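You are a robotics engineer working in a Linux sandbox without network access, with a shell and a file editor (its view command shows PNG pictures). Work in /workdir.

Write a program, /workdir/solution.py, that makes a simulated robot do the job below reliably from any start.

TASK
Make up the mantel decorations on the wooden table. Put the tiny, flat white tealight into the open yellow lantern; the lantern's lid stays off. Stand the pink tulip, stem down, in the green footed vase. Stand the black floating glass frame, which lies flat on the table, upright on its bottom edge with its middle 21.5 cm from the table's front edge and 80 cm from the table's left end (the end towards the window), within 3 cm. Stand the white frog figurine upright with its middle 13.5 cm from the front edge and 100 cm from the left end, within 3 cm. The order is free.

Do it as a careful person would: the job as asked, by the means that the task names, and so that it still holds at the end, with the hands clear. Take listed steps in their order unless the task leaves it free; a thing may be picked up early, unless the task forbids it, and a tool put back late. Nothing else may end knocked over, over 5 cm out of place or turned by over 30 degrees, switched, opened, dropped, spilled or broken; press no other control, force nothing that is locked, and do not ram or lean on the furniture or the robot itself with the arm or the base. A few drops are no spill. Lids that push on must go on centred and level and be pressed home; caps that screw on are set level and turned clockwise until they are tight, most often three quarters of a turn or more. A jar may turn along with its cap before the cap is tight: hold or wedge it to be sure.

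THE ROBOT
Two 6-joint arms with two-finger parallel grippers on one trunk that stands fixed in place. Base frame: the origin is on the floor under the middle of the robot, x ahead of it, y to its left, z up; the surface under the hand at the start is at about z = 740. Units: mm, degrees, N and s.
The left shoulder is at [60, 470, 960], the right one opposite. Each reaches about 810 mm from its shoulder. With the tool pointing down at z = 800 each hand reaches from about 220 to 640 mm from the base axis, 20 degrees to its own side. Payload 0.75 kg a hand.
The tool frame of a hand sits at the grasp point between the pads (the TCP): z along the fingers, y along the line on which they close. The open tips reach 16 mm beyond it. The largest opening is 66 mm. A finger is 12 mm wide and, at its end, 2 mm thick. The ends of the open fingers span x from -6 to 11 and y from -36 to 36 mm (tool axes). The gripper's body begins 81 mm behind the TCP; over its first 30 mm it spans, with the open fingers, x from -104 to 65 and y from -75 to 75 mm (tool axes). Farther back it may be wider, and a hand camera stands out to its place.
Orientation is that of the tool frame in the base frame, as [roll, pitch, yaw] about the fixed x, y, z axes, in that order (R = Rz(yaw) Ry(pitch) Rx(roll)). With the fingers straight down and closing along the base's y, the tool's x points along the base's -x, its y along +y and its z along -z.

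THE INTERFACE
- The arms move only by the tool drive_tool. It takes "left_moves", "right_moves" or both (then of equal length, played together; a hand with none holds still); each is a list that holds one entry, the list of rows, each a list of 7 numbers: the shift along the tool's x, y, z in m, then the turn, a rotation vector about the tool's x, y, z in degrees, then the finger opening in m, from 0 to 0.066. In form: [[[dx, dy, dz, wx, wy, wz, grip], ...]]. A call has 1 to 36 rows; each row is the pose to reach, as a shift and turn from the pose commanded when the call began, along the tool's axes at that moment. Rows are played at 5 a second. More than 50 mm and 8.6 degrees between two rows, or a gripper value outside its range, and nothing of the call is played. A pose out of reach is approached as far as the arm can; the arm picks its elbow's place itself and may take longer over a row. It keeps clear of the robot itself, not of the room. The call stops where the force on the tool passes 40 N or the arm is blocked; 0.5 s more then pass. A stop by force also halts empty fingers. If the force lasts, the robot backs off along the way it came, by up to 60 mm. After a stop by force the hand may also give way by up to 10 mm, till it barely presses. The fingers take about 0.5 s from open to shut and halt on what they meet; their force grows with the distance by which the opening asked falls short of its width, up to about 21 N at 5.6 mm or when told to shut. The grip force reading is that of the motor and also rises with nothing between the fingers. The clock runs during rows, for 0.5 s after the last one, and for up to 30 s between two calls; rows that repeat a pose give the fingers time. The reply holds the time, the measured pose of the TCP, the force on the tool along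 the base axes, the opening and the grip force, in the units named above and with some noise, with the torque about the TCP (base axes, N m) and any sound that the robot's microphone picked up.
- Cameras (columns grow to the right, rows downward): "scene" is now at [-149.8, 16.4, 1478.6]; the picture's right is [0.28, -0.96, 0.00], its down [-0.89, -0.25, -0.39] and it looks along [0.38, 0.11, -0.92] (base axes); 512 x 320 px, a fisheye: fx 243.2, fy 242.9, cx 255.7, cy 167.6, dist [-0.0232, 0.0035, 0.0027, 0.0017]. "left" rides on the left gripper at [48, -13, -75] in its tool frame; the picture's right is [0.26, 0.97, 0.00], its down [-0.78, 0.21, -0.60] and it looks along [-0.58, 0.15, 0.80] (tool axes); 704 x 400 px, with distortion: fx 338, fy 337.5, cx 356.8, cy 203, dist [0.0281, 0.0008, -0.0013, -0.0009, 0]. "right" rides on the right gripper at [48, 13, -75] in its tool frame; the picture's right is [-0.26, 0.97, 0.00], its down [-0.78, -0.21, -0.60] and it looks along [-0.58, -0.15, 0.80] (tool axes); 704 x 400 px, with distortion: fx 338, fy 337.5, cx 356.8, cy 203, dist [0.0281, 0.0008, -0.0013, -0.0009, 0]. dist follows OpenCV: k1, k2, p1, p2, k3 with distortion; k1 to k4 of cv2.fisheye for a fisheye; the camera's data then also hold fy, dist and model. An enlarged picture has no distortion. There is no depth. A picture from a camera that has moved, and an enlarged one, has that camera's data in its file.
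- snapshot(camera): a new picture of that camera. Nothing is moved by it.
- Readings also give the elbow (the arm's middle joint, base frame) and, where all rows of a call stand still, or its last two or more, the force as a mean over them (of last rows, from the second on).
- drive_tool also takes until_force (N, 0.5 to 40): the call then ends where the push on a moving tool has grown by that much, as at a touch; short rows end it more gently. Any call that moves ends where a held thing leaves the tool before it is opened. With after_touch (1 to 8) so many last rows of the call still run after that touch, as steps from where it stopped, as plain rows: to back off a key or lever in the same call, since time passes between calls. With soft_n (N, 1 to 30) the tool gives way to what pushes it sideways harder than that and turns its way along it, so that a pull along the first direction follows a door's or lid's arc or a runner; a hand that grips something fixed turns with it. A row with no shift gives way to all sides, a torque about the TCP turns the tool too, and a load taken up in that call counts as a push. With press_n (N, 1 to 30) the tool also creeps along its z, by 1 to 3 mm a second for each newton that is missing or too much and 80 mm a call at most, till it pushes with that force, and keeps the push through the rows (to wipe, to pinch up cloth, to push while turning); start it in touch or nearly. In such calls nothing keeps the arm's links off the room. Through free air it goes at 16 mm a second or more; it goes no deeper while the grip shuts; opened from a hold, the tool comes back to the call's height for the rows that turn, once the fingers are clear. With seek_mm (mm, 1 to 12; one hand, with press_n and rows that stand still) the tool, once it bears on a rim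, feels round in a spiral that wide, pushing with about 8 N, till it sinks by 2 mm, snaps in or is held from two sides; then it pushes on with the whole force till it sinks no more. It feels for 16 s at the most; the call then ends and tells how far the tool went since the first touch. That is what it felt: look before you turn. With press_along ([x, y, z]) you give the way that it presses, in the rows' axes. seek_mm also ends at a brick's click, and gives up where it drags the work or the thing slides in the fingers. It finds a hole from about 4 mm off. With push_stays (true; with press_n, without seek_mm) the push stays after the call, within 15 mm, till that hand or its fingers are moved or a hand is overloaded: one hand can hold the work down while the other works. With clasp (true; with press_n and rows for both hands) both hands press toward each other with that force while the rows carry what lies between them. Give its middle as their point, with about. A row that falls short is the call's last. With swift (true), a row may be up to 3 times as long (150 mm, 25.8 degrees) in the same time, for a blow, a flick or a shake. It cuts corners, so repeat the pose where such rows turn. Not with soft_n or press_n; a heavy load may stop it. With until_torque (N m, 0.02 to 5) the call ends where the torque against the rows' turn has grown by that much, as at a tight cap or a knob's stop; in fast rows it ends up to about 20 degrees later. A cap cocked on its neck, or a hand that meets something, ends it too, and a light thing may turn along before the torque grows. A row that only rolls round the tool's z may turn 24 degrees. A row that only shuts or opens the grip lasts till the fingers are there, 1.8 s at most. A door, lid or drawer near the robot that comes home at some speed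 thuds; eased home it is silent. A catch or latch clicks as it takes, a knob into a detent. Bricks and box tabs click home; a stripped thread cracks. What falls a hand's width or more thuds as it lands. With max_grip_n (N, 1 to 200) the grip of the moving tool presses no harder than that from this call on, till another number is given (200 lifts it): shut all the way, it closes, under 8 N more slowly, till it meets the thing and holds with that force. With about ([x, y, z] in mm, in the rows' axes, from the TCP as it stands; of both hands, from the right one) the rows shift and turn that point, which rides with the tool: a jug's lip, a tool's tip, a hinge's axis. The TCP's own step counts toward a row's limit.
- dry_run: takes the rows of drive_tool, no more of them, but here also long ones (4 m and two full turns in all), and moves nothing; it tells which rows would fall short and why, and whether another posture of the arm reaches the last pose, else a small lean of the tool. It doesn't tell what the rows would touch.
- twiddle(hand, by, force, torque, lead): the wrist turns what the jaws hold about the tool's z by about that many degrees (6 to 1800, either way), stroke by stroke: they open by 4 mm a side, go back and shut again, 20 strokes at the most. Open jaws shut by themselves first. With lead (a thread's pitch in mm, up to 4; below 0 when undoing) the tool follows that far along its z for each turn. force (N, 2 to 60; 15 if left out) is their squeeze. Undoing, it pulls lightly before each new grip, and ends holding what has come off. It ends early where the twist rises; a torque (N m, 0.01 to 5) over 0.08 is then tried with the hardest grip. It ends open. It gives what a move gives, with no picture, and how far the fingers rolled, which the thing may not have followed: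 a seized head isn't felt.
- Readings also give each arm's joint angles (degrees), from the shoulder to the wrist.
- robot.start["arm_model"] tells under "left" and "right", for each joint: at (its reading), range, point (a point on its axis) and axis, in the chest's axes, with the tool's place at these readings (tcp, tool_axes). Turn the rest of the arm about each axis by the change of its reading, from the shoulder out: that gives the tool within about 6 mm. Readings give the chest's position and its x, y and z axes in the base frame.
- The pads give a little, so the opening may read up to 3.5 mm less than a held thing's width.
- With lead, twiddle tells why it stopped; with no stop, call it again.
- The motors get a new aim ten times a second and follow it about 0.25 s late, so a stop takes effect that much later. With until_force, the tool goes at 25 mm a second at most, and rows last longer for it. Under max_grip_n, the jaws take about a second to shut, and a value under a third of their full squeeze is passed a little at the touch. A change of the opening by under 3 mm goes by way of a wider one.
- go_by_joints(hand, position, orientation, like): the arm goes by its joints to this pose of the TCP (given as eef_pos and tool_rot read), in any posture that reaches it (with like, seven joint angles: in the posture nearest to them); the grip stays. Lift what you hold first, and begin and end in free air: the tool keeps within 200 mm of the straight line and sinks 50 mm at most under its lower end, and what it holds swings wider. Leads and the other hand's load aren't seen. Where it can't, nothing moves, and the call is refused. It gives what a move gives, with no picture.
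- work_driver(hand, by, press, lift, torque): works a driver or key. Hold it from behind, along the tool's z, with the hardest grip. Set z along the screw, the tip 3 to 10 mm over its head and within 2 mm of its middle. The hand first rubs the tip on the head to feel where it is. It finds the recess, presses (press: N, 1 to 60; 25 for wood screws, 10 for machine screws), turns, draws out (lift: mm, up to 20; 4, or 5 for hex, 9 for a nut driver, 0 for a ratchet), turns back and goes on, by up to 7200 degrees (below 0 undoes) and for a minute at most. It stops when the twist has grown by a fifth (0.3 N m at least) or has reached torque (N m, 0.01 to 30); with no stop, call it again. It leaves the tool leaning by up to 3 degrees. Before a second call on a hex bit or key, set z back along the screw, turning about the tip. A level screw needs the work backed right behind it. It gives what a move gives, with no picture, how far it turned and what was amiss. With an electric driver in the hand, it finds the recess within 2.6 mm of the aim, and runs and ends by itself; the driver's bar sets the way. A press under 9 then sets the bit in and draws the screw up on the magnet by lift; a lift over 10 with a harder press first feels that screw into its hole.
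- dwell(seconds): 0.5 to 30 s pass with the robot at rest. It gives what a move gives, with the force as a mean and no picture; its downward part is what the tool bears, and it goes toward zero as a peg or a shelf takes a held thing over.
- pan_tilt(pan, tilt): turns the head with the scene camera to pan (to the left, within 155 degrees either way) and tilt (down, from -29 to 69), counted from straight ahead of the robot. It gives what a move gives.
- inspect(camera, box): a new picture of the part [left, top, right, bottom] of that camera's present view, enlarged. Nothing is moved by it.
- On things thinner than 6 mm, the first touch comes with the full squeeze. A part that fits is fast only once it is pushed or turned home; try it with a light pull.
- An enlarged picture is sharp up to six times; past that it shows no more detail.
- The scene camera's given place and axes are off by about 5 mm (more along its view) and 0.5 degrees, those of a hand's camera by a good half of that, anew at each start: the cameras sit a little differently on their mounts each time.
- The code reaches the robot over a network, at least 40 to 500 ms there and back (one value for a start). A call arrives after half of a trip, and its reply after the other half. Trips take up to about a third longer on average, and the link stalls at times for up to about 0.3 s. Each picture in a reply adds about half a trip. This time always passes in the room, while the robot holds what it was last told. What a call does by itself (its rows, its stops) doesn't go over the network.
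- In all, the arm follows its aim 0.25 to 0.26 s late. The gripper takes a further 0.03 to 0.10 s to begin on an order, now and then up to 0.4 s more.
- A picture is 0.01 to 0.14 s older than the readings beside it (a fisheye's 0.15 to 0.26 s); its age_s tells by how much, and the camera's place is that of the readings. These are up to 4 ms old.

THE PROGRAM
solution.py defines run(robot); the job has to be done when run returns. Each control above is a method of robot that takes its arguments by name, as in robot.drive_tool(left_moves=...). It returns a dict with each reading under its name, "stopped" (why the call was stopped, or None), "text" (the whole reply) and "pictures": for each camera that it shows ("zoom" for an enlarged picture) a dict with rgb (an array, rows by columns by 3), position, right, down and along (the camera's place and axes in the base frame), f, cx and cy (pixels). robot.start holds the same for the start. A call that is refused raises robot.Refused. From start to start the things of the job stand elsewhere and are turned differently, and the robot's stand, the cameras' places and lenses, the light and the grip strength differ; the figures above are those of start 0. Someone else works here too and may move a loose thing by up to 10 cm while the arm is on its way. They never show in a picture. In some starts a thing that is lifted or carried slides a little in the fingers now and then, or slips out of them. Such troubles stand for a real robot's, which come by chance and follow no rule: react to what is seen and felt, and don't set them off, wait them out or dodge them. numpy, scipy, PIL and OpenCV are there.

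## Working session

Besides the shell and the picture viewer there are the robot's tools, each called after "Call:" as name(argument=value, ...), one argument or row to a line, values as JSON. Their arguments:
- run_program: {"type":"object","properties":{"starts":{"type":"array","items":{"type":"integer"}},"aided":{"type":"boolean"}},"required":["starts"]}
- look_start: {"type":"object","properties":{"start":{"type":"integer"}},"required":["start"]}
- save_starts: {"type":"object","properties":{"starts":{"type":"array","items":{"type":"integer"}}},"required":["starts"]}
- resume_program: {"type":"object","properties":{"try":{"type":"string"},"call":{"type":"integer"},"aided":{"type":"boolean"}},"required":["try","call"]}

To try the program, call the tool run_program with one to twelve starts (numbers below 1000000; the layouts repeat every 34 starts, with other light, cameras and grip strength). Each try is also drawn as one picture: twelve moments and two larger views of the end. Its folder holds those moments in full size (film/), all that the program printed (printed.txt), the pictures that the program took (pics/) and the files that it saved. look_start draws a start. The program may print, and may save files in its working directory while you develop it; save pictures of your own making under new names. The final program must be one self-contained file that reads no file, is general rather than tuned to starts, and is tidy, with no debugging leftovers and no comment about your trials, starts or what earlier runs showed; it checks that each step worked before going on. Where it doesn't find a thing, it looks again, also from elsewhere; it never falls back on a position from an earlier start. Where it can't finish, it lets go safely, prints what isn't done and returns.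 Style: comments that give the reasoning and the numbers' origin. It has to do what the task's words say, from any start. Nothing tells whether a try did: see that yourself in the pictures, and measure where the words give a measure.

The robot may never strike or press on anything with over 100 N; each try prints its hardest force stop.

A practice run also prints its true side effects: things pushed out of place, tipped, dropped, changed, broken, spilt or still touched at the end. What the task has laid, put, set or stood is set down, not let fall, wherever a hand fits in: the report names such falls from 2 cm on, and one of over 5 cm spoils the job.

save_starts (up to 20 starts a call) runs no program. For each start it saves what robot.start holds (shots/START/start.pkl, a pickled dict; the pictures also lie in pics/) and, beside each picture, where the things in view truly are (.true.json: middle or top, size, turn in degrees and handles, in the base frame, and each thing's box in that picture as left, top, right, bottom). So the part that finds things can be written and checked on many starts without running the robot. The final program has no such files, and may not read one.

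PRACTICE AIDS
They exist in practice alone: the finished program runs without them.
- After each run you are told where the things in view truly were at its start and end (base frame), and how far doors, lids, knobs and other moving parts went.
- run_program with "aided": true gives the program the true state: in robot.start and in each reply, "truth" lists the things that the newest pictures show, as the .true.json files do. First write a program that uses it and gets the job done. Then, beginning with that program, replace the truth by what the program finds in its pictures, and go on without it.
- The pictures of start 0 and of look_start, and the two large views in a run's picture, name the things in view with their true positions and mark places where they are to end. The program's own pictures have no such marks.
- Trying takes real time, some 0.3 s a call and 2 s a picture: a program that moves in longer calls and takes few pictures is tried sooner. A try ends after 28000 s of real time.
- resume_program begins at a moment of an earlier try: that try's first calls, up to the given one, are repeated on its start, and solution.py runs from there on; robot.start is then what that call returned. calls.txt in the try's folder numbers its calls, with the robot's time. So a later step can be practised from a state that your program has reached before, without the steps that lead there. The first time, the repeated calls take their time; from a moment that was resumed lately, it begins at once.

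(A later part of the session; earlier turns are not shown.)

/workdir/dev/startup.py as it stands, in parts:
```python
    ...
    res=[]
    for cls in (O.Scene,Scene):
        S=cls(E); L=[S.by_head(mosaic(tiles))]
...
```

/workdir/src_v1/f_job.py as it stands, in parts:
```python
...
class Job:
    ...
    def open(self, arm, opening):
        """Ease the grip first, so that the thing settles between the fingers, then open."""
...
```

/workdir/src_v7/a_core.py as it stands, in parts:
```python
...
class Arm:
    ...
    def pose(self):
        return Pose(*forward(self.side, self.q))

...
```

View /workdir/pics/v1.png

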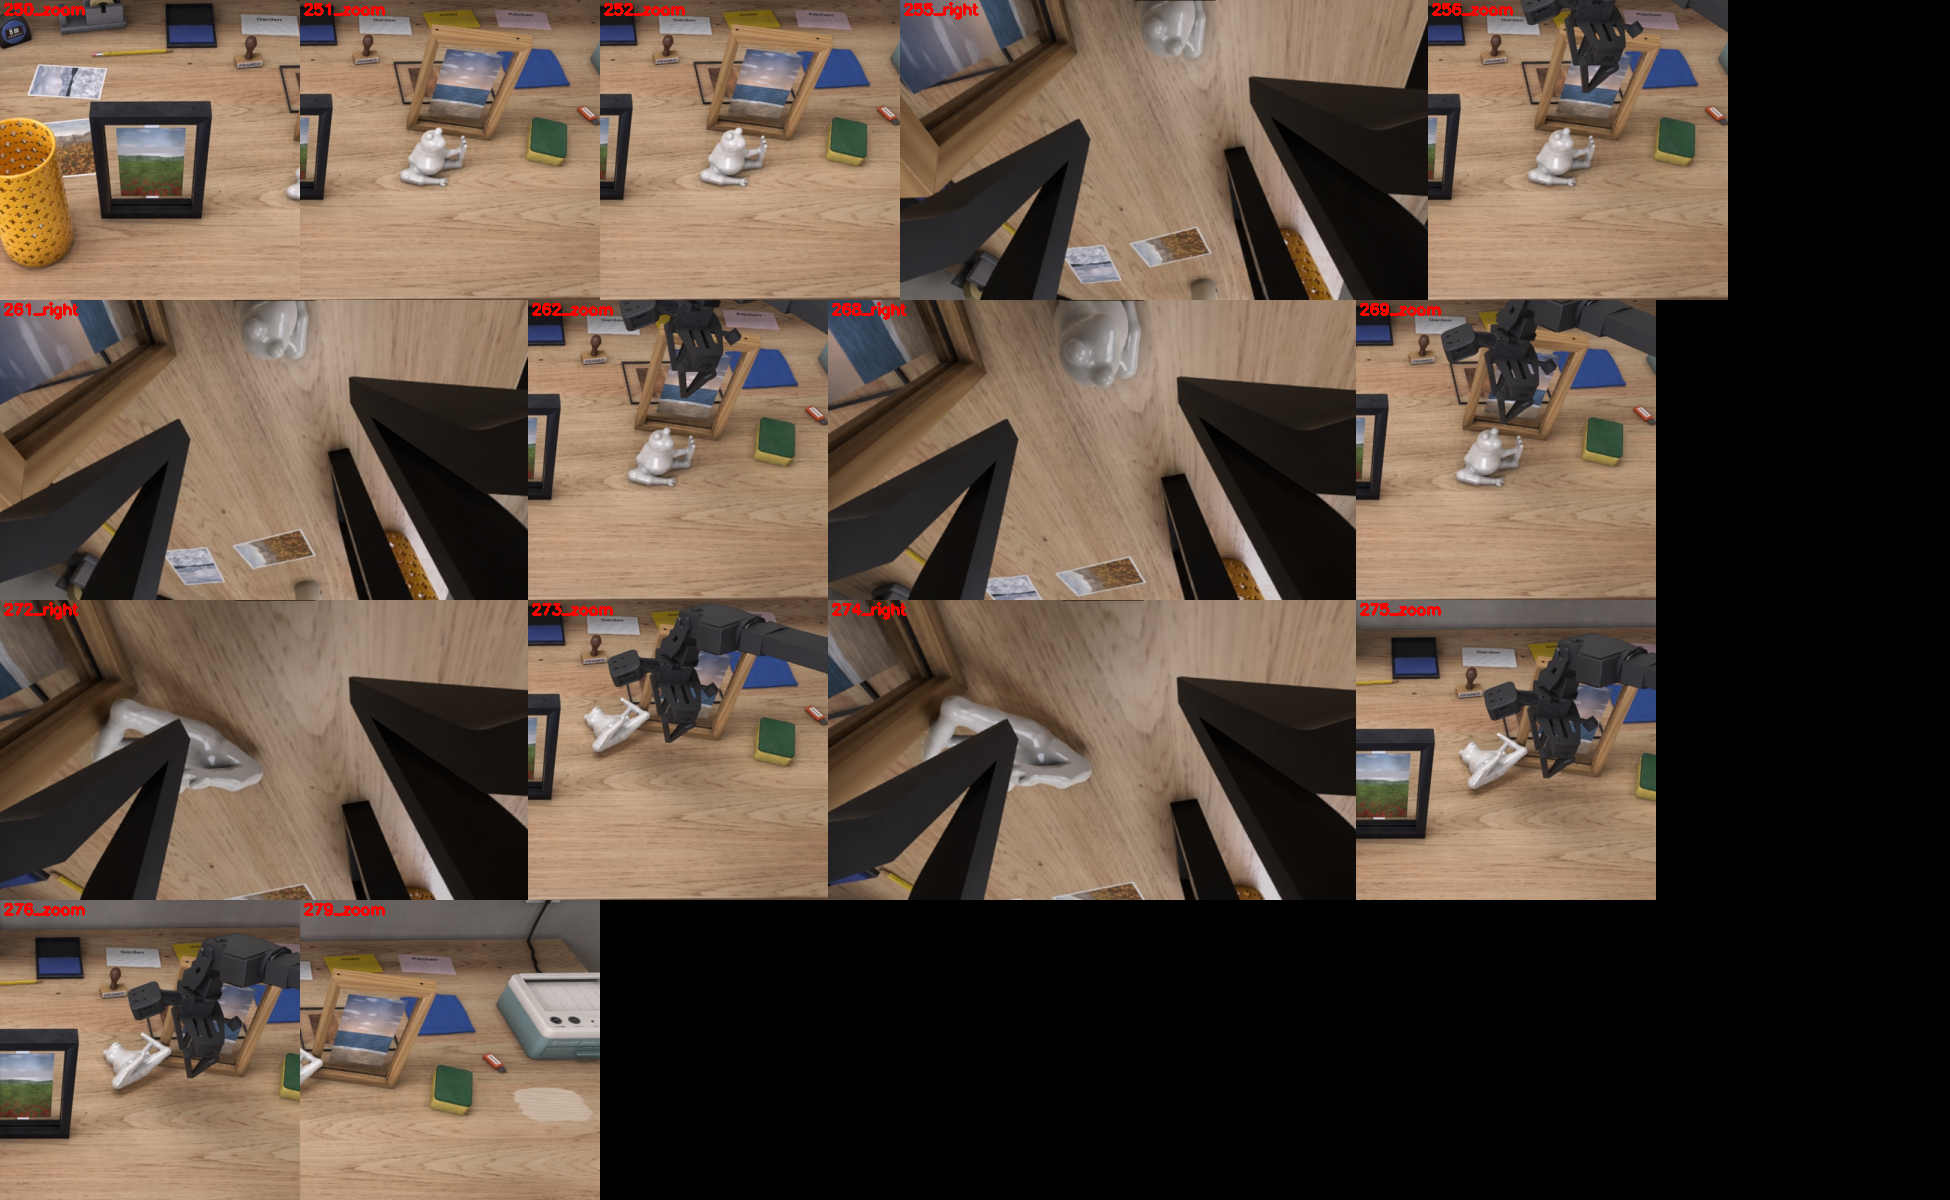

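Call:
run_program(
  starts=[243,250,274,275,276,277,278,279,280,281,282,283],
)

```text
start 243: the program ran to its end; ended at 469 s after 258 calls; force stops 0; side effects: none; picture: runs/066_start243/film.png
truly, at the start (base frame, mm): tealight middle [265.0, 432.0, 748.0], turned 107.0 degrees; ceramic lantern middle [317.0, 167.0, 848.0], turned 164.0 degrees; silk tulip middle [366.0, 309.0, 751.0], turned -90.0 degrees; footed vase middle [391.0, 494.0, 828.0], turned -35.0 degrees; floating frame middle [354.0, -130.0, 755.0], turned 90.0 degrees; framing table top [525.0, -100.0, 740.0], turned -90.0 degrees; frog figurine middle [419.0, -322.0, 790.0], turned -90.0 degrees; top rail middle [580.0, -350.0, 957.0], turned 78.0 degrees; glazed beach photo middle [580.0, -350.0, 853.0], turned 78.0 degrees; flameless candle middle [530.0, 320.0, 791.0], turned -90.0 degrees
truly, at the end (base frame, mm): tealight middle [316.0, 168.0, 753.0], turned 90.0 degrees; ceramic lantern middle [317.0, 167.0, 848.0], turned 164.0 degrees; silk tulip middle [380.0, 506.0, 892.0], turned -129.0 degrees; footed vase middle [391.0, 494.0, 828.0], turned -35.0 degrees; floating frame middle [423.0, -8.0, 854.0], turned 90.0 degrees; frog figurine middle [342.0, -208.0, 790.0], turned -84.0 degrees
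truly, parts that move: green candle key slides from 0 (shut) to 2 (open) mm: -0 at the start, -0 to -0 on the way, -0 at the end; cream candle key slides from 0 (shut) to 2 (open) mm: -0 at the start, -0 to -0 on the way, -0 at the end; minute hand turns from 0 (shut) to 360 (open) degrees: 0 at the start, 0 to 0 on the way, 0 at the end; second hand turns from 0 (shut) to 360 (open) degrees: -0 at the start, -0 to -0 on the way, -0 at the end; hour hand turns from 0 (shut) to 360 (open) degrees: -0 at the start, -0 to -0 on the way, -0 at the end; walnut frame easel leg turns from 0 (shut) to 32 (open) degrees: -0 at the start, -0 to -0 on the way, -0 at the end; winding key turns from 0 (shut) to 360 (open) degrees: 0 at the start, 0 to 0 on the way, 0 at the end; right framing table drawer slides from 0 (shut) to 685 (open) mm: 0 at the start, 0 to 0 on the way, 0 at the end
All four decorations are in place.

start 250: the program ran to its end; ended at 535 s after 260 calls; force stops 0; side effects: none; picture: runs/066_start250/film.png
truly, at the start (base frame, mm): tealight middle [375.0, 281.0, 748.0], turned -158.0 degrees; ceramic lantern middle [479.0, 219.0, 848.0], turned -88.0 degrees; silk tulip middle [416.0, 359.0, 751.0], turned -90.0 degrees; footed vase middle [373.0, 510.0, 828.0], turned 14.0 degrees; floating frame middle [404.0, -80.0, 755.0], turned 90.0 degrees; framing table top [575.0, -50.0, 740.0], turned -90.0 degrees; frog figurine middle [439.0, -291.0, 790.0], turned -90.0 degrees; top rail middle [630.0, -300.0, 957.0], turned 78.0 degrees
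truly, at the end (base frame, mm): tealight middle [478.0, 222.0, 753.0], turned -23.0 degrees; ceramic lantern middle [479.0, 219.0, 848.0], turned -88.0 degrees; silk tulip middle [377.0, 491.0, 891.0], turned 179.0 degrees; footed vase middle [373.0, 510.0, 828.0], turned 14.0 degrees; floating frame middle [468.0, 48.0, 854.0], turned 90.0 degrees; framing table top [575.0, -50.0, 740.0], turned -90.0 degrees; frog figurine middle [388.0, -154.0, 790.0], turned -88.0 degrees
truly, parts that move: green candle key slides from 0 (shut) to 2 (open) mm: -0 at the start, -0 to -0 on the way, -0 at the end; cream candle key slides from 0 (shut) to 2 (open) mm: -0 at the start, -0 to -0 on the way, -0 at the end; left framing table drawer slides from 0 (shut) to 685 (open) mm: 0 at the start, 0 to 0 on the way, 0 at the end; right framing table drawer slides from 0 (shut) to 685 (open) mm: 0 at the start, 0 to 0 on the way, 0 at the end
All four decorations are in place.

start 274: the program ran to its end; ended at 468 s after 262 calls; force stops 0; side effects: none; picture: runs/066_start274/film.png
truly, at the start (base frame, mm): tealight middle [325.0, 435.0, 748.0], turned 146.0 degrees; ceramic lantern middle [495.0, 211.0, 848.0], turned -176.0 degrees; silk tulip middle [466.0, 309.0, 751.0], turned -90.0 degrees; footed vase middle [434.0, 499.0, 828.0], turned 23.0 degrees; floating frame middle [454.0, -130.0, 755.0], turned 90.0 degrees; framing table top [625.0, -100.0, 740.0], turned -90.0 degrees; frog figurine middle [388.0, -441.0, 790.0], turned -90.0 degrees; top rail middle [680.0, -350.0, 957.0], turned 78.0 degrees
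truly, at the end (base frame, mm): tealight middle [491.0, 210.0, 753.0], turned 132.0 degrees; ceramic lantern middle [495.0, 211.0, 848.0], turned -176.0 degrees; silk tulip middle [395.0, 427.0, 892.0], turned -119.0 degrees; footed vase middle [406.0, 415.0, 828.0], turned 20.0 degrees; floating frame middle [513.0, -4.0, 854.0], turned 89.0 degrees; framing table top [625.0, -100.0, 740.0], turned -90.0 degrees; frog figurine middle [439.0, -207.0, 790.0], turned -89.0 degrees
truly, parts that move: green candle key slides from 0 (shut) to 2 (open) mm: -0 at the start, -0 to -0 on the way, -0 at the end; minute hand turns from 0 (shut) to 360 (open) degrees: 0 at the start, 0 to 0 on the way, 0 at the end; hour hand turns from 0 (shut) to 360 (open) degrees: -0 at the start, -0 to -0 on the way, -0 at the end; cream candle key slides from 0 (shut) to 2 (open) mm: -0 at the start, -0 to -0 on the way, -0 at the end; second hand turns from 0 (shut) to 360 (open) degrees: -0 at the start, -0 to -0 on the way, -0 at the end; left framing table drawer slides from 0 (shut) to 685 (open) mm: 0 at the start, 0 to 0 on the way, 0 at the end; small frame easel leg turns from 0 (shut) to 32 (open) degrees: -0 at the start, -0 to -0 on the way, -0 at the end; right framing table drawer slides from 0 (shut) to 685 (open) mm: 0 at the start, 0 to 0 on the way, 0 at the end
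All four decorations are in place.

start 275: the program ran to its end; ended at 644 s after 341 calls; force stops 0; side effects: none; picture: runs/066_start275/film.png
truly, at the start (base frame, mm): tealight middle [290.0, 366.0, 748.0], turned -146.0 degrees; ceramic lantern middle [403.0, 138.0, 848.0], turned 15.0 degrees; silk tulip middle [366.0, 259.0, 751.0], turned -90.0 degrees; footed vase middle [410.0, 371.0, 828.0], turned -155.0 degrees; floating frame middle [354.0, -180.0, 755.0], turned 90.0 degrees; framing table top [525.0, -150.0, 740.0], turned -90.0 degrees; frog figurine middle [443.0, -425.0, 790.0], turned -90.0 degrees; glazed poppy photo middle [353.0, -180.0, 756.0], turned 90.0 degrees; floating frame pane middle [353.0, -180.0, 754.0], turned 90.0 degrees; top rail middle [457.0, -180.0, 755.0], turned 90.0 degrees
truly, at the end (base frame, mm): tealight middle [400.0, 138.0, 753.0], turned 127.0 degrees; ceramic lantern middle [403.0, 138.0, 848.0], turned 15.0 degrees; silk tulip middle [404.0, 386.0, 892.0], turned -143.0 degrees; footed vase middle [410.0, 371.0, 828.0], turned -155.0 degrees; floating frame middle [419.0, -56.0, 854.0], turned 89.0 degrees; frog figurine middle [338.0, -254.0, 790.0], turned -89.0 degrees; lantern lid middle [350.0, 600.0, 790.0], turned -90.0 degrees
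truly, parts that move: cream candle key slides from 0 (shut) to 2 (open) mm: -0 at the start, -0 to -0 on the way, -0 at the end; green candle key slides from 0 (shut) to 2 (open) mm: -0 at the start, -0 to -0 on the way, -0 at the end; minute hand turns from 0 (shut) to 360 (open) degrees: 0 at the start, 0 to 0 on the way, 0 at the end; hour hand turns from 0 (shut) to 360 (open) degrees: -0 at the start, -0 to -0 on the way, -0 at the end; second hand turns from 0 (shut) to 360 (open) degrees: -0 at the start, -0 to -0 on the way, -0 at the end; walnut frame easel leg turns from 0 (shut) to 32 (open) degrees: -0 at the start, -0 to -0 on the way, -0 at the end; right framing table drawer slides from 0 (shut) to 685 (open) mm: 0 at the start, 0 to 0 on the way, 0 at the end
All four decorations are in place.

start 276: the program ran to its end; ended at 573 s after 336 calls; force stops 0; side effects: none; picture: runs/066_start276/film.png
truly, at the start (base frame, mm): tealight middle [403.0, 246.0, 748.0], turned 30.0 degrees; ceramic lantern middle [520.0, 200.0, 848.0], turned -90.0 degrees; silk tulip middle [466.0, 309.0, 751.0], turned -90.0 degrees; footed vase middle [403.0, 457.0, 828.0], turned -51.0 degrees; floating frame middle [454.0, -130.0, 755.0], turned 90.0 degrees; framing table top [625.0, -100.0, 740.0], turned -90.0 degrees; frog figurine middle [474.0, -459.0, 790.0], turned -90.0 degrees; glazed poppy photo middle [453.0, -130.0, 756.0], turned 90.0 degrees; floating frame pane middle [453.0, -130.0, 754.0], turned 90.0 degrees
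truly, at the end (base frame, mm): tealight middle [521.0, 203.0, 753.0], turned 74.0 degrees; ceramic lantern middle [520.0, 200.0, 848.0], turned -90.0 degrees; silk tulip middle [386.0, 463.0, 893.0], turned -87.0 degrees; footed vase middle [403.0, 457.0, 828.0], turned -51.0 degrees; floating frame middle [520.0, -5.0, 854.0], turned 90.0 degrees; framing table top [625.0, -100.0, 740.0], turned -90.0 degrees; frog figurine middle [435.0, -208.0, 790.0], turned -89.0 degrees
truly, parts that move: green candle key slides from 0 (shut) to 2 (open) mm: -0 at the start, -0 to -0 on the way, -0 at the end; minute hand turns from 0 (shut) to 360 (open) degrees: 0 at the start, 0 to 0 on the way, 0 at the end; hour hand turns from 0 (shut) to 360 (open) degrees: -0 at the start, -0 to -0 on the way, -0 at the end; cream candle key slides from 0 (shut) to 2 (open) mm: -0 at the start, -0 to -0 on the way, -0 at the end; left framing table drawer slides from 0 (shut) to 685 (open) mm: 0 at the start, 0 to 0 on the way, 0 at the end; right framing table drawer slides from 0 (shut) to 685 (open) mm: 0 at the start, 0 to 0 on the way, 0 at the end; power key slides from 0 (shut) to 2 (open) mm: -0 at the start, -0 to -0 on the way, -0 at the end
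All four decorations are in place.

start 277: the program ran to its end; ended at 471 s after 289 calls; force stops 0; side effects: none; picture: runs/066_start277/film.png
truly, at the start (base frame, mm): tealight middle [265.0, 432.0, 748.0], turned 107.0 degrees; ceramic lantern middle [317.0, 167.0, 848.0], turned 164.0 degrees; silk tulip middle [366.0, 309.0, 751.0], turned -90.0 degrees; footed vase middle [391.0, 494.0, 828.0], turned -35.0 degrees; floating frame middle [354.0, -130.0, 755.0], turned 90.0 degrees; framing table top [525.0, -100.0, 740.0], turned -90.0 degrees; frog figurine middle [419.0, -322.0, 790.0], turned -90.0 degrees; top rail middle [580.0, -350.0, 957.0], turned 78.0 degrees; glazed beach photo middle [580.0, -350.0, 853.0], turned 78.0 degrees; floating frame middle [580.0, -350.0, 854.0], turned 78.0 degrees
truly, at the end (base frame, mm): tealight middle [316.0, 168.0, 753.0], turned 91.0 degrees; ceramic lantern middle [317.0, 167.0, 848.0], turned 164.0 degrees; silk tulip middle [408.0, 486.0, 892.0], turned -132.0 degrees; footed vase middle [391.0, 494.0, 828.0], turned -35.0 degrees; floating frame middle [423.0, -3.0, 854.0], turned 104.0 degrees; frog figurine middle [337.0, -206.0, 790.0], turned -89.0 degrees
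truly, parts that move: green candle key slides from 0 (shut) to 2 (open) mm: -0 at the start, -0 to -0 on the way, -0 at the end; cream candle key slides from 0 (shut) to 2 (open) mm: -0 at the start, -0 to -0 on the way, -0 at the end; minute hand turns from 0 (shut) to 360 (open) degrees: 0 at the start, 0 to 0 on the way, 0 at the end; second hand turns from 0 (shut) to 360 (open) degrees: -0 at the start, -0 to -0 on the way, -0 at the end; hour hand turns from 0 (shut) to 360 (open) degrees: -0 at the start, -0 to -0 on the way, -0 at the end; walnut frame easel leg turns from 0 (shut) to 32 (open) degrees: -0 at the start, -0 to -0 on the way, -0 at the end; winding key turns from 0 (shut) to 360 (open) degrees: 0 at the start, 0 to 0 on the way, 0 at the end; right framing table drawer slides from 0 (shut) to 685 (open) mm: 0 at the start, 0 to 0 on the way, 0 at the end
Putting the frame upright at its place: the right arm was stopped: stopped in row 10 (right hand): the held thing left the tool; the commanded pose is now the measured one.
All four decorations are in place.

start 278: the program ran to its end; ended at 585 s after 299 calls; force stops 0; side effects: none; picture: runs/066_start278/film.png
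truly, at the start (base frame, mm): tealight middle [327.0, 374.0, 748.0], turned 161.0 degrees; ceramic lantern middle [440.0, 150.0, 848.0], turned 22.0 degrees; silk tulip middle [466.0, 259.0, 751.0], turned -90.0 degrees; footed vase middle [508.0, 398.0, 828.0], turned 1.0 degrees; floating frame middle [454.0, -180.0, 755.0], turned 90.0 degrees; framing table top [625.0, -150.0, 740.0], turned -90.0 degrees; frog figurine middle [444.0, -349.0, 790.0], turned -90.0 degrees; glazed poppy photo middle [453.0, -180.0, 756.0], turned 90.0 degrees; floating frame pane middle [453.0, -180.0, 754.0], turned 90.0 degrees
truly, at the end (base frame, mm): tealight middle [436.0, 150.0, 753.0], turned 78.0 degrees; ceramic lantern middle [440.0, 150.0, 848.0], turned 22.0 degrees; silk tulip middle [516.0, 381.0, 891.0], turned -170.0 degrees; footed vase middle [508.0, 398.0, 828.0], turned 1.0 degrees; floating frame middle [523.0, -49.0, 854.0], turned 91.0 degrees; frog figurine middle [439.0, -250.0, 790.0], turned -88.0 degrees
truly, parts that move: green candle key slides from 0 (shut) to 2 (open) mm: -0 at the start, -0 to -0 on the way, -0 at the end; minute hand turns from 0 (shut) to 360 (open) degrees: 0 at the start, 0 to 0 on the way, 0 at the end; hour hand turns from 0 (shut) to 360 (open) degrees: -0 at the start, -0 to -0 on the way, -0 at the end; cream candle key slides from 0 (shut) to 2 (open) mm: -0 at the start, -0 to -0 on the way, -0 at the end; second hand turns from 0 (shut) to 360 (open) degrees: -0 at the start, -0 to -0 on the way, -0 at the end; left framing table drawer slides from 0 (shut) to 685 (open) mm: 0 at the start, 0 to 0 on the way, 0 at the end; winding key turns from 0 (shut) to 360 (open) degrees: 0 at the start, 0 to 0 on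 the way, 0 at the end; right framing table drawer slides from 0 (shut) to 685 (open) mm: 0 at the start, 0 to 0 on the way, 0 at the end
All four decorations are in place.

start 279: the program ran to its end; ended at 413 s after 249 calls; force stops 0; side effects: none; picture: runs/066_start279/film.png
truly, at the start (base frame, mm): tealight middle [349.0, 359.0, 748.0], turned -6.0 degrees; ceramic lantern middle [447.0, 154.0, 848.0], turned 4.0 degrees; silk tulip middle [466.0, 259.0, 751.0], turned -90.0 degrees; footed vase middle [522.0, 428.0, 828.0], turned -106.0 degrees; floating frame middle [454.0, -180.0, 755.0], turned 90.0 degrees; framing table top [625.0, -150.0, 740.0], turned -90.0 degrees; frog figurine middle [432.0, -444.0, 790.0], turned -90.0 degrees; glazed poppy photo middle [453.0, -180.0, 756.0], turned 90.0 degrees; floating frame pane middle [453.0, -180.0, 754.0], turned 90.0 degrees
truly, at the end (base frame, mm): tealight middle [446.0, 158.0, 753.0], turned -36.0 degrees; ceramic lantern middle [447.0, 154.0, 848.0], turned 4.0 degrees; silk tulip middle [540.0, 423.0, 891.0], turned -122.0 degrees; footed vase middle [522.0, 428.0, 828.0], turned -106.0 degrees; floating frame middle [518.0, -53.0, 854.0], turned 90.0 degrees; frog figurine middle [437.0, -255.0, 790.0], turned -89.0 degrees
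truly, parts that move: green candle key slides from 0 (shut) to 2 (open) mm: -0 at the start, -0 to -0 on the way, -0 at the end; minute hand turns from 0 (shut) to 360 (open) degrees: 0 at the start, 0 to 0 on the way, 0 at the end; second hand turns from 0 (shut) to 360 (open) degrees: -0 at the start, -0 to -0 on the way, -0 at the end; hour hand turns from 0 (shut) to 360 (open) degrees: -0 at the start, -0 to -0 on the way, -0 at the end; cream candle key slides from 0 (shut) to 2 (open) mm: -0 at the start, -0 to -0 on the way, -0 at the end; left framing table drawer slides from 0 (shut) to 685 (open) mm: 0 at the start, 0 to 0 on the way, 0 at the end; winding key turns from 0 (shut) to 360 (open) degrees: 0 at the start, 0 to 0 on the way, 0 at the end; right framing table drawer slides from 0 (shut) to 685 (open) mm: 0 at the start, 0 to 0 on the way, 0 at the end
All four decorations are in place.

start 280: the program ran to its end; ended at 479 s after 250 calls; force stops 0; side effects: none; picture: runs/066_start280/film.png
truly, at the start (base frame, mm): tealight middle [328.0, 434.0, 748.0], turned -146.0 degrees; ceramic lantern middle [516.0, 140.0, 848.0], turned 72.0 degrees; silk tulip middle [466.0, 259.0, 751.0], turned -90.0 degrees; footed vase middle [484.0, 415.0, 828.0], turned 98.0 degrees; floating frame middle [454.0, -180.0, 755.0], turned 90.0 degrees; framing table top [625.0, -150.0, 740.0], turned -90.0 degrees; frog figurine middle [475.0, -368.0, 790.0], turned -90.0 degrees; glazed poppy photo middle [453.0, -180.0, 756.0], turned 90.0 degrees; floating frame pane middle [453.0, -180.0, 754.0], turned 90.0 degrees
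truly, at the end (base frame, mm): tealight middle [515.0, 144.0, 753.0], turned -100.0 degrees; ceramic lantern middle [516.0, 140.0, 848.0], turned 72.0 degrees; silk tulip middle [482.0, 431.0, 892.0], turned -163.0 degrees; footed vase middle [484.0, 415.0, 828.0], turned 98.0 degrees; floating frame middle [519.0, -54.0, 854.0], turned 90.0 degrees; frog figurine middle [439.0, -255.0, 790.0], turned -89.0 degrees
truly, parts that move: green candle key slides from 0 (shut) to 2 (open) mm: -0 at the start, -0 to -0 on the way, -0 at the end; minute hand turns from 0 (shut) to 360 (open) degrees: 0 at the start, 0 to 0 on the way, 0 at the end; hour hand turns from 0 (shut) to 360 (open) degrees: -0 at the start, -0 to -0 on the way, -0 at the end; cream candle key slides from 0 (shut) to 2 (open) mm: -0 at the start, -0 to -0 on the way, -0 at the end; second hand turns from 0 (shut) to 360 (open) degrees: -0 at the start, -0 to -0 on the way, -0 at the end; left framing table drawer slides from 0 (shut) to 685 (open) mm: 0 at the start, 0 to 0 on the way, 0 at the end; winding key turns from 0 (shut) to 360 (open) degrees: 0 at the start, 0 to 0 on the way, 0 at the end; right framing table drawer slides from 0 (shut) to 685 (open) mm: 0 at the start, 0 to 0 on the way, 0 at the end
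All four decorations are in place.

start 281: the program ran to its end; ended at 564 s after 285 calls; force stops 0; side effects: none; picture: runs/066_start281/film.png
truly, at the start (base frame, mm): tealight middle [405.0, 488.0, 748.0], turned -58.0 degrees; ceramic lantern middle [389.0, 174.0, 848.0], turned 93.0 degrees; silk tulip middle [466.0, 309.0, 751.0], turned -90.0 degrees; footed vase middle [522.0, 496.0, 828.0], turned -116.0 degrees; floating frame middle [454.0, -130.0, 755.0], turned 90.0 degrees; framing table top [625.0, -100.0, 740.0], turned -90.0 degrees; frog figurine middle [376.0, -432.0, 790.0], turned -90.0 degrees; glazed poppy photo middle [453.0, -130.0, 756.0], turned 90.0 degrees; floating frame pane middle [453.0, -130.0, 754.0], turned 90.0 degrees
truly, at the end (base frame, mm): tealight middle [389.0, 173.0, 753.0], turned -88.0 degrees; ceramic lantern middle [389.0, 174.0, 848.0], turned 93.0 degrees; silk tulip middle [523.0, 513.0, 893.0], turned -162.0 degrees; footed vase middle [522.0, 496.0, 828.0], turned -116.0 degrees; floating frame middle [515.0, -3.0, 854.0], turned 91.0 degrees; frog figurine middle [437.0, -202.0, 790.0], turned -88.0 degrees
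truly, parts that move: green candle key slides from 0 (shut) to 2 (open) mm: -0 at the start, -0 to -0 on the way, -0 at the end; minute hand turns from 0 (shut) to 360 (open) degrees: 0 at the start, 0 to 0 on the way, 0 at the end; cream candle key slides from 0 (shut) to 2 (open) mm: -0 at the start, -0 to -0 on the way, -0 at the end; left framing table drawer slides from 0 (shut) to 685 (open) mm: 0 at the start, 0 to 0 on the way, 0 at the end; second hand turns from 0 (shut) to 360 (open) degrees: -0 at the start, -0 to -0 on the way, -0 at the end; hour hand turns from 0 (shut) to 360 (open) degrees: -0 at the start, -0 to -0 on the way, -0 at the end; winding key turns from 0 (shut) to 360 (open) degrees: 0 at the start, 0 to 0 on the way, 0 at the end; right framing table drawer slides from 0 (shut) to 685 (open) mm: 0 at the start, 0 to 0 on the way, 0 at the end
All four decorations are in place.

start 282: the program ran to its end; ended at 835 s after 508 calls; force stops 0; side effects: none; picture: runs/066_start282/film.png
truly, at the start (base frame, mm): tealight middle [281.0, 513.0, 748.0], turned -55.0 degrees; ceramic lantern middle [388.0, 245.0, 848.0], turned 130.0 degrees; silk tulip middle [366.0, 359.0, 751.0], turned -90.0 degrees; footed vase middle [417.0, 463.0, 828.0], turned -175.0 degrees; floating frame middle [354.0, -80.0, 755.0], turned 90.0 degrees; framing table top [525.0, -50.0, 740.0], turned -90.0 degrees; frog figurine middle [286.0, -291.0, 790.0], turned -90.0 degrees; top rail middle [580.0, -300.0, 957.0], turned 78.0 degrees; flameless candle middle [530.0, 370.0, 791.0], turned -90.0 degrees; flameless candle middle [550.0, 480.0, 806.0], turned -90.0 degrees; glazed beach photo middle [580.0, -300.0, 853.0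], turned 78.0 degrees
truly, at the end (base frame, mm): tealight middle [387.0, 247.0, 753.0], turned -115.0 degrees; ceramic lantern middle [388.0, 245.0, 848.0], turned 130.0 degrees; silk tulip middle [406.0, 477.0, 893.0], turned -117.0 degrees; footed vase middle [417.0, 463.0, 828.0], turned -175.0 degrees; floating frame middle [417.0, 47.0, 854.0], turned 90.0 degrees; framing table top [525.0, -50.0, 740.0], turned -90.0 degrees; frog figurine middle [338.0, -153.0, 790.0], turned -89.0 degrees
truly, parts that move: green candle key slides from 0 (shut) to 2 (open) mm: -0 at the start, -0 to -0 on the way, -0 at the end; cream candle key slides from 0 (shut) to 2 (open) mm: -0 at the start, -0 to -0 on the way, -0 at the end; minute hand turns from 0 (shut) to 360 (open) degrees: 0 at the start, 0 to 0 on the way, 0 at the end; second hand turns from 0 (shut) to 360 (open) degrees: -0 at the start, -0 to -0 on the way, -0 at the end; hour hand turns from 0 (shut) to 360 (open) degrees: -0 at the start, -0 to -0 on the way, -0 at the end; walnut frame easel leg turns from 0 (shut) to 32 (open) degrees: -0 at the start, -0 to -0 on the way, -0 at the end
Putting the frame upright at its place: the right arm was stopped: stopped in row 12 (right hand): the held thing left the tool; the commanded pose is now the measured one.
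Putting the frame upright at its place: the right arm was stopped: stopped in row 13 (right hand): the held thing left the tool; the commanded pose is now the measured one.
Putting the frame upright at its place: the right arm was stopped: stopped in row 9 (right hand): the held thing left the tool; the commanded pose is now the measured one.
Putting the frame upright at its place: the right arm was stopped: stopped in row 12 (right hand): the held thing left the tool; the commanded pose is now the measured one.
Putting the frog at its place: no hand has room to take the frog to its place.
Putting the frog at its place: no hand has room to take the frog to its place.
Putting the frog at its place: no hand has room to take the frog to its place.
Putting the frog at its place: no hand has room to take the frog to its place.
All four decorations are in place.

start 283: the program ran to its end; ended at 486 s after 265 calls; force stops 0; side effects: none; picture: runs/066_start283/film.png
truly, at the start (base frame, mm): tealight middle [426.0, 456.0, 748.0], turned -155.0 degrees; ceramic lantern middle [433.0, 243.0, 848.0], turned 79.0 degrees; silk tulip middle [416.0, 359.0, 751.0], turned -90.0 degrees; footed vase middle [320.0, 554.0, 828.0], turned -102.0 degrees; floating frame middle [404.0, -80.0, 755.0], turned 90.0 degrees; framing table top [575.0, -50.0, 740.0], turned -90.0 degrees; frog figurine middle [299.0, -369.0, 790.0], turned -90.0 degrees; top rail middle [630.0, -300.0, 957.0], turned 78.0 degrees
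truly, at the end (base frame, mm): tealight middle [432.0, 243.0, 753.0], turned 175.0 degrees; ceramic lantern middle [433.0, 243.0, 848.0], turned 79.0 degrees; silk tulip middle [304.0, 572.0, 897.0], turned -114.0 degrees; footed vase middle [320.0, 554.0, 828.0], turned -102.0 degrees; floating frame middle [472.0, 46.0, 854.0], turned 90.0 degrees; framing table top [575.0, -50.0, 740.0], turned -90.0 degrees; frog figurine middle [388.0, -158.0, 790.0], turned -89.0 degrees
truly, parts that move: green candle key slides from 0 (shut) to 2 (open) mm: -0 at the start, -0 to -0 on the way, -0 at the end; minute hand turns from 0 (shut) to 360 (open) degrees: 0 at the start, 0 to 0 on the way, 0 at the end; second hand turns from 0 (shut) to 360 (open) degrees: -0 at the start, -0 to -0 on the way, -0 at the end; hour hand turns from 0 (shut) to 360 (open) degrees: -0 at the start, -0 to -0 on the way, -0 at the end; left framing table drawer slides from 0 (shut) to 685 (open) mm: 0 at the start, 0 to 0 on the way, 0 at the end; cream candle key slides from 0 (shut) to 2 (open) mm: -0 at the start, -0 to -0 on the way, -0 at the end; right framing table drawer slides from 0 (shut) to 685 (open) mm: 0 at the start, 0 to 0 on the way, 0 at the end
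All four decorations are in place.
```

```bash
cd /workdir; ls runs/066_start282/pics | grep png | tr '\n' ' ' | sed 's/.png//g' | tail -c 2300; echo; for r in 035_start126 038_start201 038_start206 038_start211 053_start227 056_start243; do echo == $r; grep -n -A7 "take  -> right w 1[0-9]" runs/$r/log.txt | cut -c1-190 | head -24; done
```

```text
57_right 060_right 064_right 068_zoom 069_zoom 070_zoom 072_zoom 073_zoom 074_zoom 075_zoom 076_zoom 077_zoom 078_zoom 079_zoom 081_zoom 082_zoom 083_zoom 086_left 087_zoom 088_zoom 094_left 095_zoom 096_zoom 098_left 099_zoom 100_zoom 104_left 105_zoom 106_zoom 115_left 116_zoom 117_zoom 123_left 124_zoom 125_zoom 134_zoom 137_left 138_zoom 139_zoom 140_zoom 141_zoom 145_left 146_zoom 147_zoom 150_left 151_zoom 152_zoom 154_left 155_zoom 156_zoom 159_left 160_zoom 161_zoom 166_left 167_zoom 168_zoom 175_zoom 176_zoom 178_zoom 179_zoom 182_zoom 183_zoom 186_zoom 187_zoom 189_zoom 190_zoom 202_zoom 203_zoom 207_left 208_zoom 209_zoom 212_left 213_zoom 214_zoom 216_left 217_zoom 218_zoom 222_left 223_zoom 224_zoom 228_left 229_zoom 230_zoom 243_zoom 244_zoom 245_zoom 246_zoom 247_right 248_zoom 253_zoom 254_zoom 255_zoom 256_zoom 257_right 258_zoom 272_zoom 275_zoom 276_right 277_zoom 279_zoom 280_zoom 284_right 285_zoom 288_right 289_zoom 302_zoom 303_zoom 304_zoom 305_zoom 306_zoom 307_zoom 308_zoom 309_zoom 310_zoom 311_zoom 312_zoom 313_zoom 317_right 318_zoom 319_zoom 320_right 321_zoom 322_zoom 326_right 327_zoom 328_zoom 342_zoom 343_zoom 344_zoom 345_zoom 346_zoom 347_zoom 348_zoom 349_zoom 350_zoom 351_zoom 352_zoom 353_zoom 357_right 358_zoom 362_right 363_zoom 376_zoom 377_zoom 378_zoom 379_zoom 380_zoom 381_zoom 382_zoom 383_zoom 384_zoom 385_zoom 386_zoom 387_zoom 390_right 391_zoom 393_right 394_zoom 405_zoom 406_zoom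 407_zoom 408_zoom 409_zoom 410_zoom 411_zoom 412_zoom 413_zoom 414_zoom 415_zoom 416_zoom 417_zoom 418_zoom 420_zoom 421_zoom 422_zoom 423_zoom 424_zoom 425_zoom 426_zoom 427_zoom 428_zoom 429_zoom 430_zoom 431_zoom 433_zoom 434_zoom 435_zoom 436_zoom 437_zoom 438_zoom 439_zoom 440_zoom 441_zoom 442_zoom 443_zoom 444_zoom 446_zoom 447_zoom 448_zoom 449_zoom 450_zoom 451_zoom 452_zoom 453_zoom 454_zoom 455_zoom 456_zoom 457_zoom 459_zoom 460_zoom 461_zoom 462_zoom 463_zoom 464_zoom 465_zoom 466_zoom 467_zoom 468_zoom 469_zoom 472_left 474_zoom 477_zoom 478_right 479_zoom 481_zoom 482_zoom 486_right 487_zoom 489_right 490_zoom 507_zoom 508_zoom 509_zoom 512_right 513_zoom 514_right 515_zoom 516_zoom 519_right 520_zoom 522_right 523_zoom 528_right 529_zoom 541_zoom 542_zoom 545_left 547_zoom 550_zoom 551_right 552_zoom 554_zoom 555_zoom 
== 035_start126
43:  342 #164   take  -> right w 16.4 grasp [  0.3 105.9  20.3] (44s)
44-  347 #165   STOPPED drive_tool stopped in row 20 (right hand): the held thing left the tool; the commanded pose is now the measured one
45-  347 #165   SOUND heard: thud
46-  348 #166  put_frame TROUBLE the right arm was stopped: stopped in row 20 (right hand): the held thing left the tool; the commanded pose is now the measured one
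47-  350 #168   release [[387.0, -319.0, 790.0], 0] -> None (2s)
48-  356 #179  recover  -> None (35s)
49-  356 #180  frame_done  -> False (6s)
50-  370 #182       follow miss right [ 0.2 -0.  -0.2  0.1 -0.4 -0.3] F [-21.4 -16.8   0.3] q [ 38.  52.  50.   8.  72. -54.]
--
53:  385 #197   take  -> right w 16.6 grasp [  0.2 106.3  21.1] (39s)
54-  399 #199      held frame in tool [  1.  105.   20.4] tilt 2 w 16.5 z 959
55-  406 #205    release [[387.0, -319.0, 790.0], 0] -> None (11s)
56-  406 #205   set_down  -> None (14s)
57-  406 #205  put_frame  -> None (84s)
58-  414 #207  frame_done  -> True (11s)
59-  414 #208  frog_done  -> False (3s)
60-  432 #222    come_in frog gap 18 tilt 0 n6 q[27, 18, 115, 0, 46, -64] miss [-0.4  0.6 -0.2] F [1.3 1.6 5.6] -> True (21s)
== 038_start201
37:  411 #164   take  -> right w 16.2 grasp [ -1.1 103.2  17.3] (43s)
38-  414 #165   STOPPED drive_tool stopped in row 12 (right hand): the held thing left the tool; the commanded pose is now the measured one
39-  416 #166  put_frame TROUBLE the right arm was stopped: stopped in row 12 (right hand): the held thing left the tool; the commanded pose is now the measured one
40-  419 #168   release [[311.0, -293.0, 790.0], 0] -> None (2s)
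41-  425 #179      upd frame seen err [2.1 0.3] moved 18 yaw -89
42-  425 #179  recover  -> None (42s)
43-  425 #180  frame_done  -> False (9s)
44-  467 #194    come_in frame gap 18 tilt 20 n5 q[30, 51, 66, 21, 55, -72] miss [2.2 0.8 0.8] F [-19.6 -10.6   4.6] -> True (32s)
--
46:  469 #195   take  -> right w 16.0 grasp [  3.2 107.5  21.1] (64s)
47-  489 #198      held frame in tool [  5.8 106.   19. ] tilt 3 w 16.1 z 961
48-  501 #205        truth floating frame [470.0, 1.0, 854.0] -> [467.0, 1.0, 854.0] yaw 90.0 tilt 0
49-  501 #205    release [[311.0, -293.0, 790.0], 0] -> None (15s)
50-  501 #205   set_down  -> None (22s)
51-  501 #205  put_frame  -> None (138s)
52-  508 #207  frame_done  -> True (12s)
53-  508 #208  frog_done  -> False (3s)
== 038_start206
62:  389 #191   take  -> right w 16.6 grasp [  4.1 106.8  21.6] (31s)
63-  393 #192   STOPPED drive_tool stopped in row 17 (right hand): the held thing left the tool; the commanded pose is now the measured one
64-  394 #193  put_frame TROUBLE the right arm was stopped: stopped in row 17 (right hand): the held thing left the tool; the commanded pose is now the measured one
65-  397 #195   release [[388.0, -441.0, 790.0], 0] -> None (2s)
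66-  402 #206      upd frame seen err [-4.9 -6.6] moved 6 yaw -91
67-  402 #206  recover  -> None (34s)
68-  402 #207  frame_done  -> False (7s)
69-  402 #208   take TROUBLE no hand has room to take the frame to its place
== 038_start211
41:  385 #168   take  -> right w 16.4 grasp [  2.2 104.4  19. ] (39s)
42-  388 #169   STOPPED drive_tool stopped in row 9 (right hand): the held thing left the tool; the commanded pose is now the measured one
43-  389 #170  put_frame TROUBLE the right arm was stopped: stopped in row 9 (right hand): the held thing left the tool; the commanded pose is now the measured one
44-  392 #172   release [[432.0, -444.0, 790.0], 0] -> None (2s)
45-  398 #183      upd frame seen err [-1.5  1.9] moved 20 yaw -90
46-  398 #183  recover  -> None (35s)
47-  398 #184  frame_done  -> False (6s)
48-  436 #197    come_in frame gap 12 tilt 0 n5 q[28, 57, 53, 0, 71, -62] miss [-0.5 -0.9 -0.7] F [-12.3  -6.5   4.5] -> True (23s)
49:  438 #198   take  -> right w 16.3 grasp [ 24.9 105.6  18.8] (48s)
50-  453 #200      held frame in tool [-23.  103.6  19.2] tilt 2 w 16.5 z 959
51-  462 #206    release [[432.0, -444.0, 790.0], 0] -> None (17s)
52-  462 #206   set_down  -> None (21s)
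53-  462 #206  put_frame  -> None (105s)
54-  469 #208      upd frame seen err [-2.6  1.3] moved 5 yaw -89
55-  469 #208  frame_done  -> True (13s)
56-  469 #209  frog_done  -> False (3s)
== 053_start227
53:  400 #242   take  -> right w 16.6 grasp [  2.1 105.6  19.6] (24s)
54-  408 #243   SOUND heard: thud
55-  409 #244   STOPPED drive_tool stopped in row 1 (right hand): the held thing left the tool; the commanded pose is now the measured one
56-  410 #245  put_frame TROUBLE the right arm was stopped: stopped in row 1 (right hand): the held thing left the tool; the commanded pose is now the measured one
57-  413 #247   release [[424.0, -391.0, 790.0], 0] -> None (1s)
58-  421 #259      upd frame seen err [ 6.3 -1.8] moved 102 yaw -91
59-  421 #259  recover  -> None (24s)
60-  421 #260  frame_done  -> False (4s)
--
62:  447 #275   take  -> right w 17.1 grasp [   0.3 -106.1   18.9] (24s)
63-  449 #276      held frame in tool [  -1.6 -101.1   20.5] tilt 90 w 17.1 z 775
64-  458 #282    release [[424.0, -391.0, 790.0], 0] -> None (8s)
65-  458 #282   set_down  -> None (10s)
66-  483 #296    come_in frame gap 18 tilt 20 n5 q[28, 56, 57, 20, 59, -70] miss [ 1.1 -0.1  3.1] F [-19.7 -11.3   4.7] -> True (12s)
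67-  484 #297       truth floating frame [444.0, -130.0, 755.0] -> [447.0, -130.0, 755.0] yaw 89.0 tilt 90
68:  484 #297   take  -> right w 16.6 grasp [  3.6 107.   23. ] (25s)
69-  503 #300      held frame in tool [  1.2 105.1  20.7] tilt 1 w 16.6 z 960
70-  511 #306    release [[424.0, -391.0, 790.0], 0] -> None (9s)
71-  511 #306   set_down  -> None (11s)
72-  511 #306  put_frame  -> None (110s)
73-  520 #309  frame_done  -> True (11s)
74-  520 #310  frog_done  -> False (2s)
75-  534 #320    come_in frog gap 18 tilt 0 n6 q[14, 21, 111, 0, 48, -77] miss [ 0.7  0.2 -0.4] F [0.2 1.1 4.7] -> True (11s)
== 056_start243
50:  353 #199   take  -> right w 16.5 grasp [  1.9 104.6  19.4] (35s)
51-  356 #200   STOPPED drive_tool stopped in row 10 (right hand): the held thing left the tool; the commanded pose is now the measured one
52-  357 #201  put_frame TROUBLE the right arm was stopped: stopped in row 10 (right hand): the held thing left the tool; the commanded pose is now the measured one
53-  360 #203   release [[419.0, -322.0, 790.0], 0] -> None (2s)
54-  366 #215      upd lantern seen err [-3.9 -1.7] moved 6 yaw 0
55-  366 #215  recover  -> None (28s)
56-  366 #216  frame_done  -> False (4s)
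57-  394 #225        follow miss right [-0.   0.2 -0.6 -0.   0.5 -0.1] F [-19.3 -20.5  -2. ] q [ 44.  46.  55.  -7.  86. -45.]
--
60:  408 #239   take  -> right w 16.4 grasp [ -2.7 105.6  21.1] (56s)
61-  420 #241      held frame in tool [  1.5 102.8  22.1] tilt 2 w 16.5 z 958
62-  429 #247    release [[419.0, -322.0, 790.0], 0] -> None (10s)
63-  429 #247   set_down  -> None (13s)
64-  429 #247  put_frame  -> None (99s)
65-  438 #250  frame_done  -> True (12s)
66-  438 #251  frog_done  -> False (2s)
67-  457 #265    come_in frog gap 18 tilt 0 n6 q[25, 23, 108, 0, 50, 114] miss [-0.8 -1.1 -1.1] F [2.  1.2 6.1] -> True (17s)
```

View /workdir/runs/066_start282/film.png

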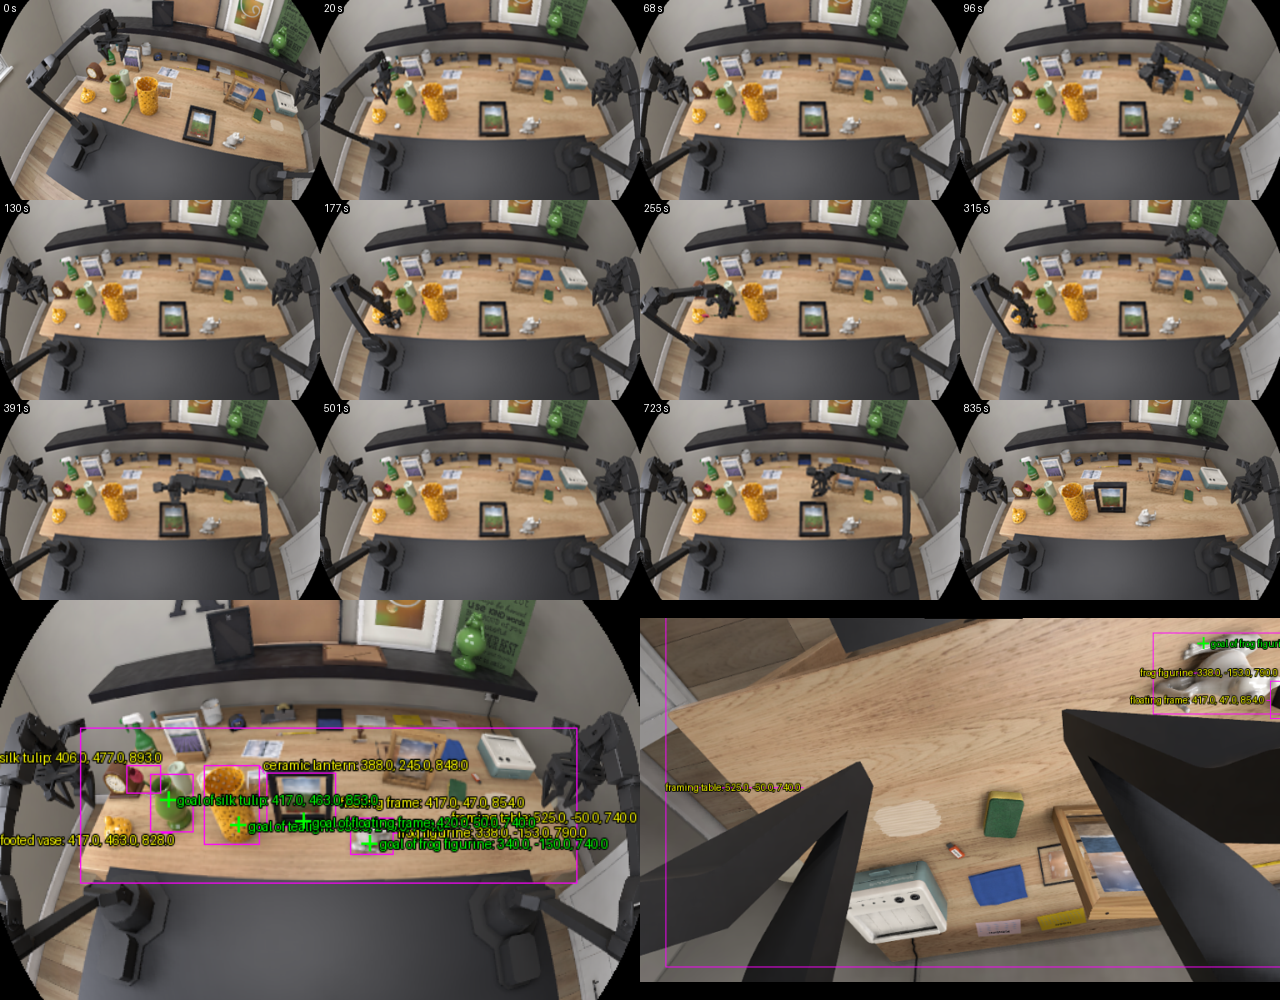

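```bash
cd /workdir && sed -n 250,296p runs/066_start282/calls.txt | tr '\n' ';'; echo; grep -n -B1 -A22 "class Frame" src/b_shapes.py; grep -n "FINGERTIP\|^FINGER" src/b_shapes.py; cat /tmp/body.py
cat > dev/state.py <<'E'
# builds a resume state from a clean run's pngs
import sys
src=open('/workdir/dev/startup.py').read().replace('for cls in (O.Scene,Scene):','for cls in (Scene,):'); src=src[:src.index('    o,n=res')]
exec(src)
pickle.dump(dict(cal=(E.error,{k:(a.zero,a.mount,np.zeros(6),66.) for k,a in E.arms.items()}),woods=S.wood,things={t.name:(t.pose and tuple(t.pose),t.resting) for t in S.things},table=tuple(S.table),truth={}),open(run+'/look_0000.pkl','wb'))
print(rms,E.error,[(a.zero,a.mount) for a in E.arms.values()],S.table.position,S.frame.pose.position)
E
python3 dev/state.py runs/066_start282
```

```text
250 377.3 s snapshot;251 377.5 s inspect;252 378.9 s drive_tool;253 379.9 s drive_tool;254 380.0 s snapshot;255 380.2 s inspect;256 382.2 s drive_tool;257 383.2 s drive_tool;258 384.3 s drive_tool;259 385.3 s drive_tool;260 386.7 s drive_tool;261 387.9 s drive_tool;262 391.0 s drive_tool;263 391.8 s go_by_joints;264 392.9 s dwell;265 394.3 s drive_tool;266 399.8 s drive_tool;267 399.9 s inspect;268 400.1 s inspect;269 400.2 s inspect;270 400.4 s inspect;271 400.5 s inspect;272 400.7 s inspect;273 400.9 s inspect;274 401.0 s inspect;275 401.1 s inspect;276 401.3 s inspect;277 408.3 s inspect;278 410.6 s inspect;279 418.1 s drive_tool;280 419.4 s drive_tool;281 419.4 s snapshot;282 419.6 s inspect;283 419.8 s inspect;284 428.8 s snapshot;285 429.0 s inspect;286 429.1 s inspect;287 430.7 s drive_tool;288 431.8 s drive_tool;289 432.8 s drive_tool;290 432.9 s snapshot;291 433.1 s inspect;292 433.2 s inspect;293 435.4 s drive_tool;294 436.4 s drive_tool;295 437.5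 s drive_tool;296 438.5 s drive_tool;
158:FINGER_SECTIONS = [(16, 0, 2, 5), (0, 0.5, 8, 10), (-20, 2.5, 17, 17), (-48, 6, 27, 28), (-78, 7, 27, 21)]
159:FINGER = [np.concatenate([box((-w, w), (inner, outer), [z]) for z, inner, outer, w in pair])
165:FINGERTIP = 16.0     # beyond the TCP
def _work(self):
    self.scene.frog.pose=None; self.scene.frog.resting=True
    self.park(); self.scene.look_everywhere()
    self.see_to(STEPS[3], self.frog_done, self.put_frog, 6)
    self.see_to(STEPS[2], self.frame_done, self.put_frame, 2)
    self.park()
Job.work=_work
0.2769433297287694 [-1.7 -3.3 -2.3 -0.1  0.2  0.2] [(array([-0.7, -0.4,  0.8,  2.6,  0.5,  4.6]), array([-1.3,  1.7,  4.8, -0.1,  0. , -0.1])), (array([ 0.1, -0.3,  0.7, -0.6,  1.7, -2.6]), array([-0.7,  0.4,  0.3, -0.1, -0. , -0. ]))] [200.8 844.5 740. ] [346.8 -81.6 755.5]
```

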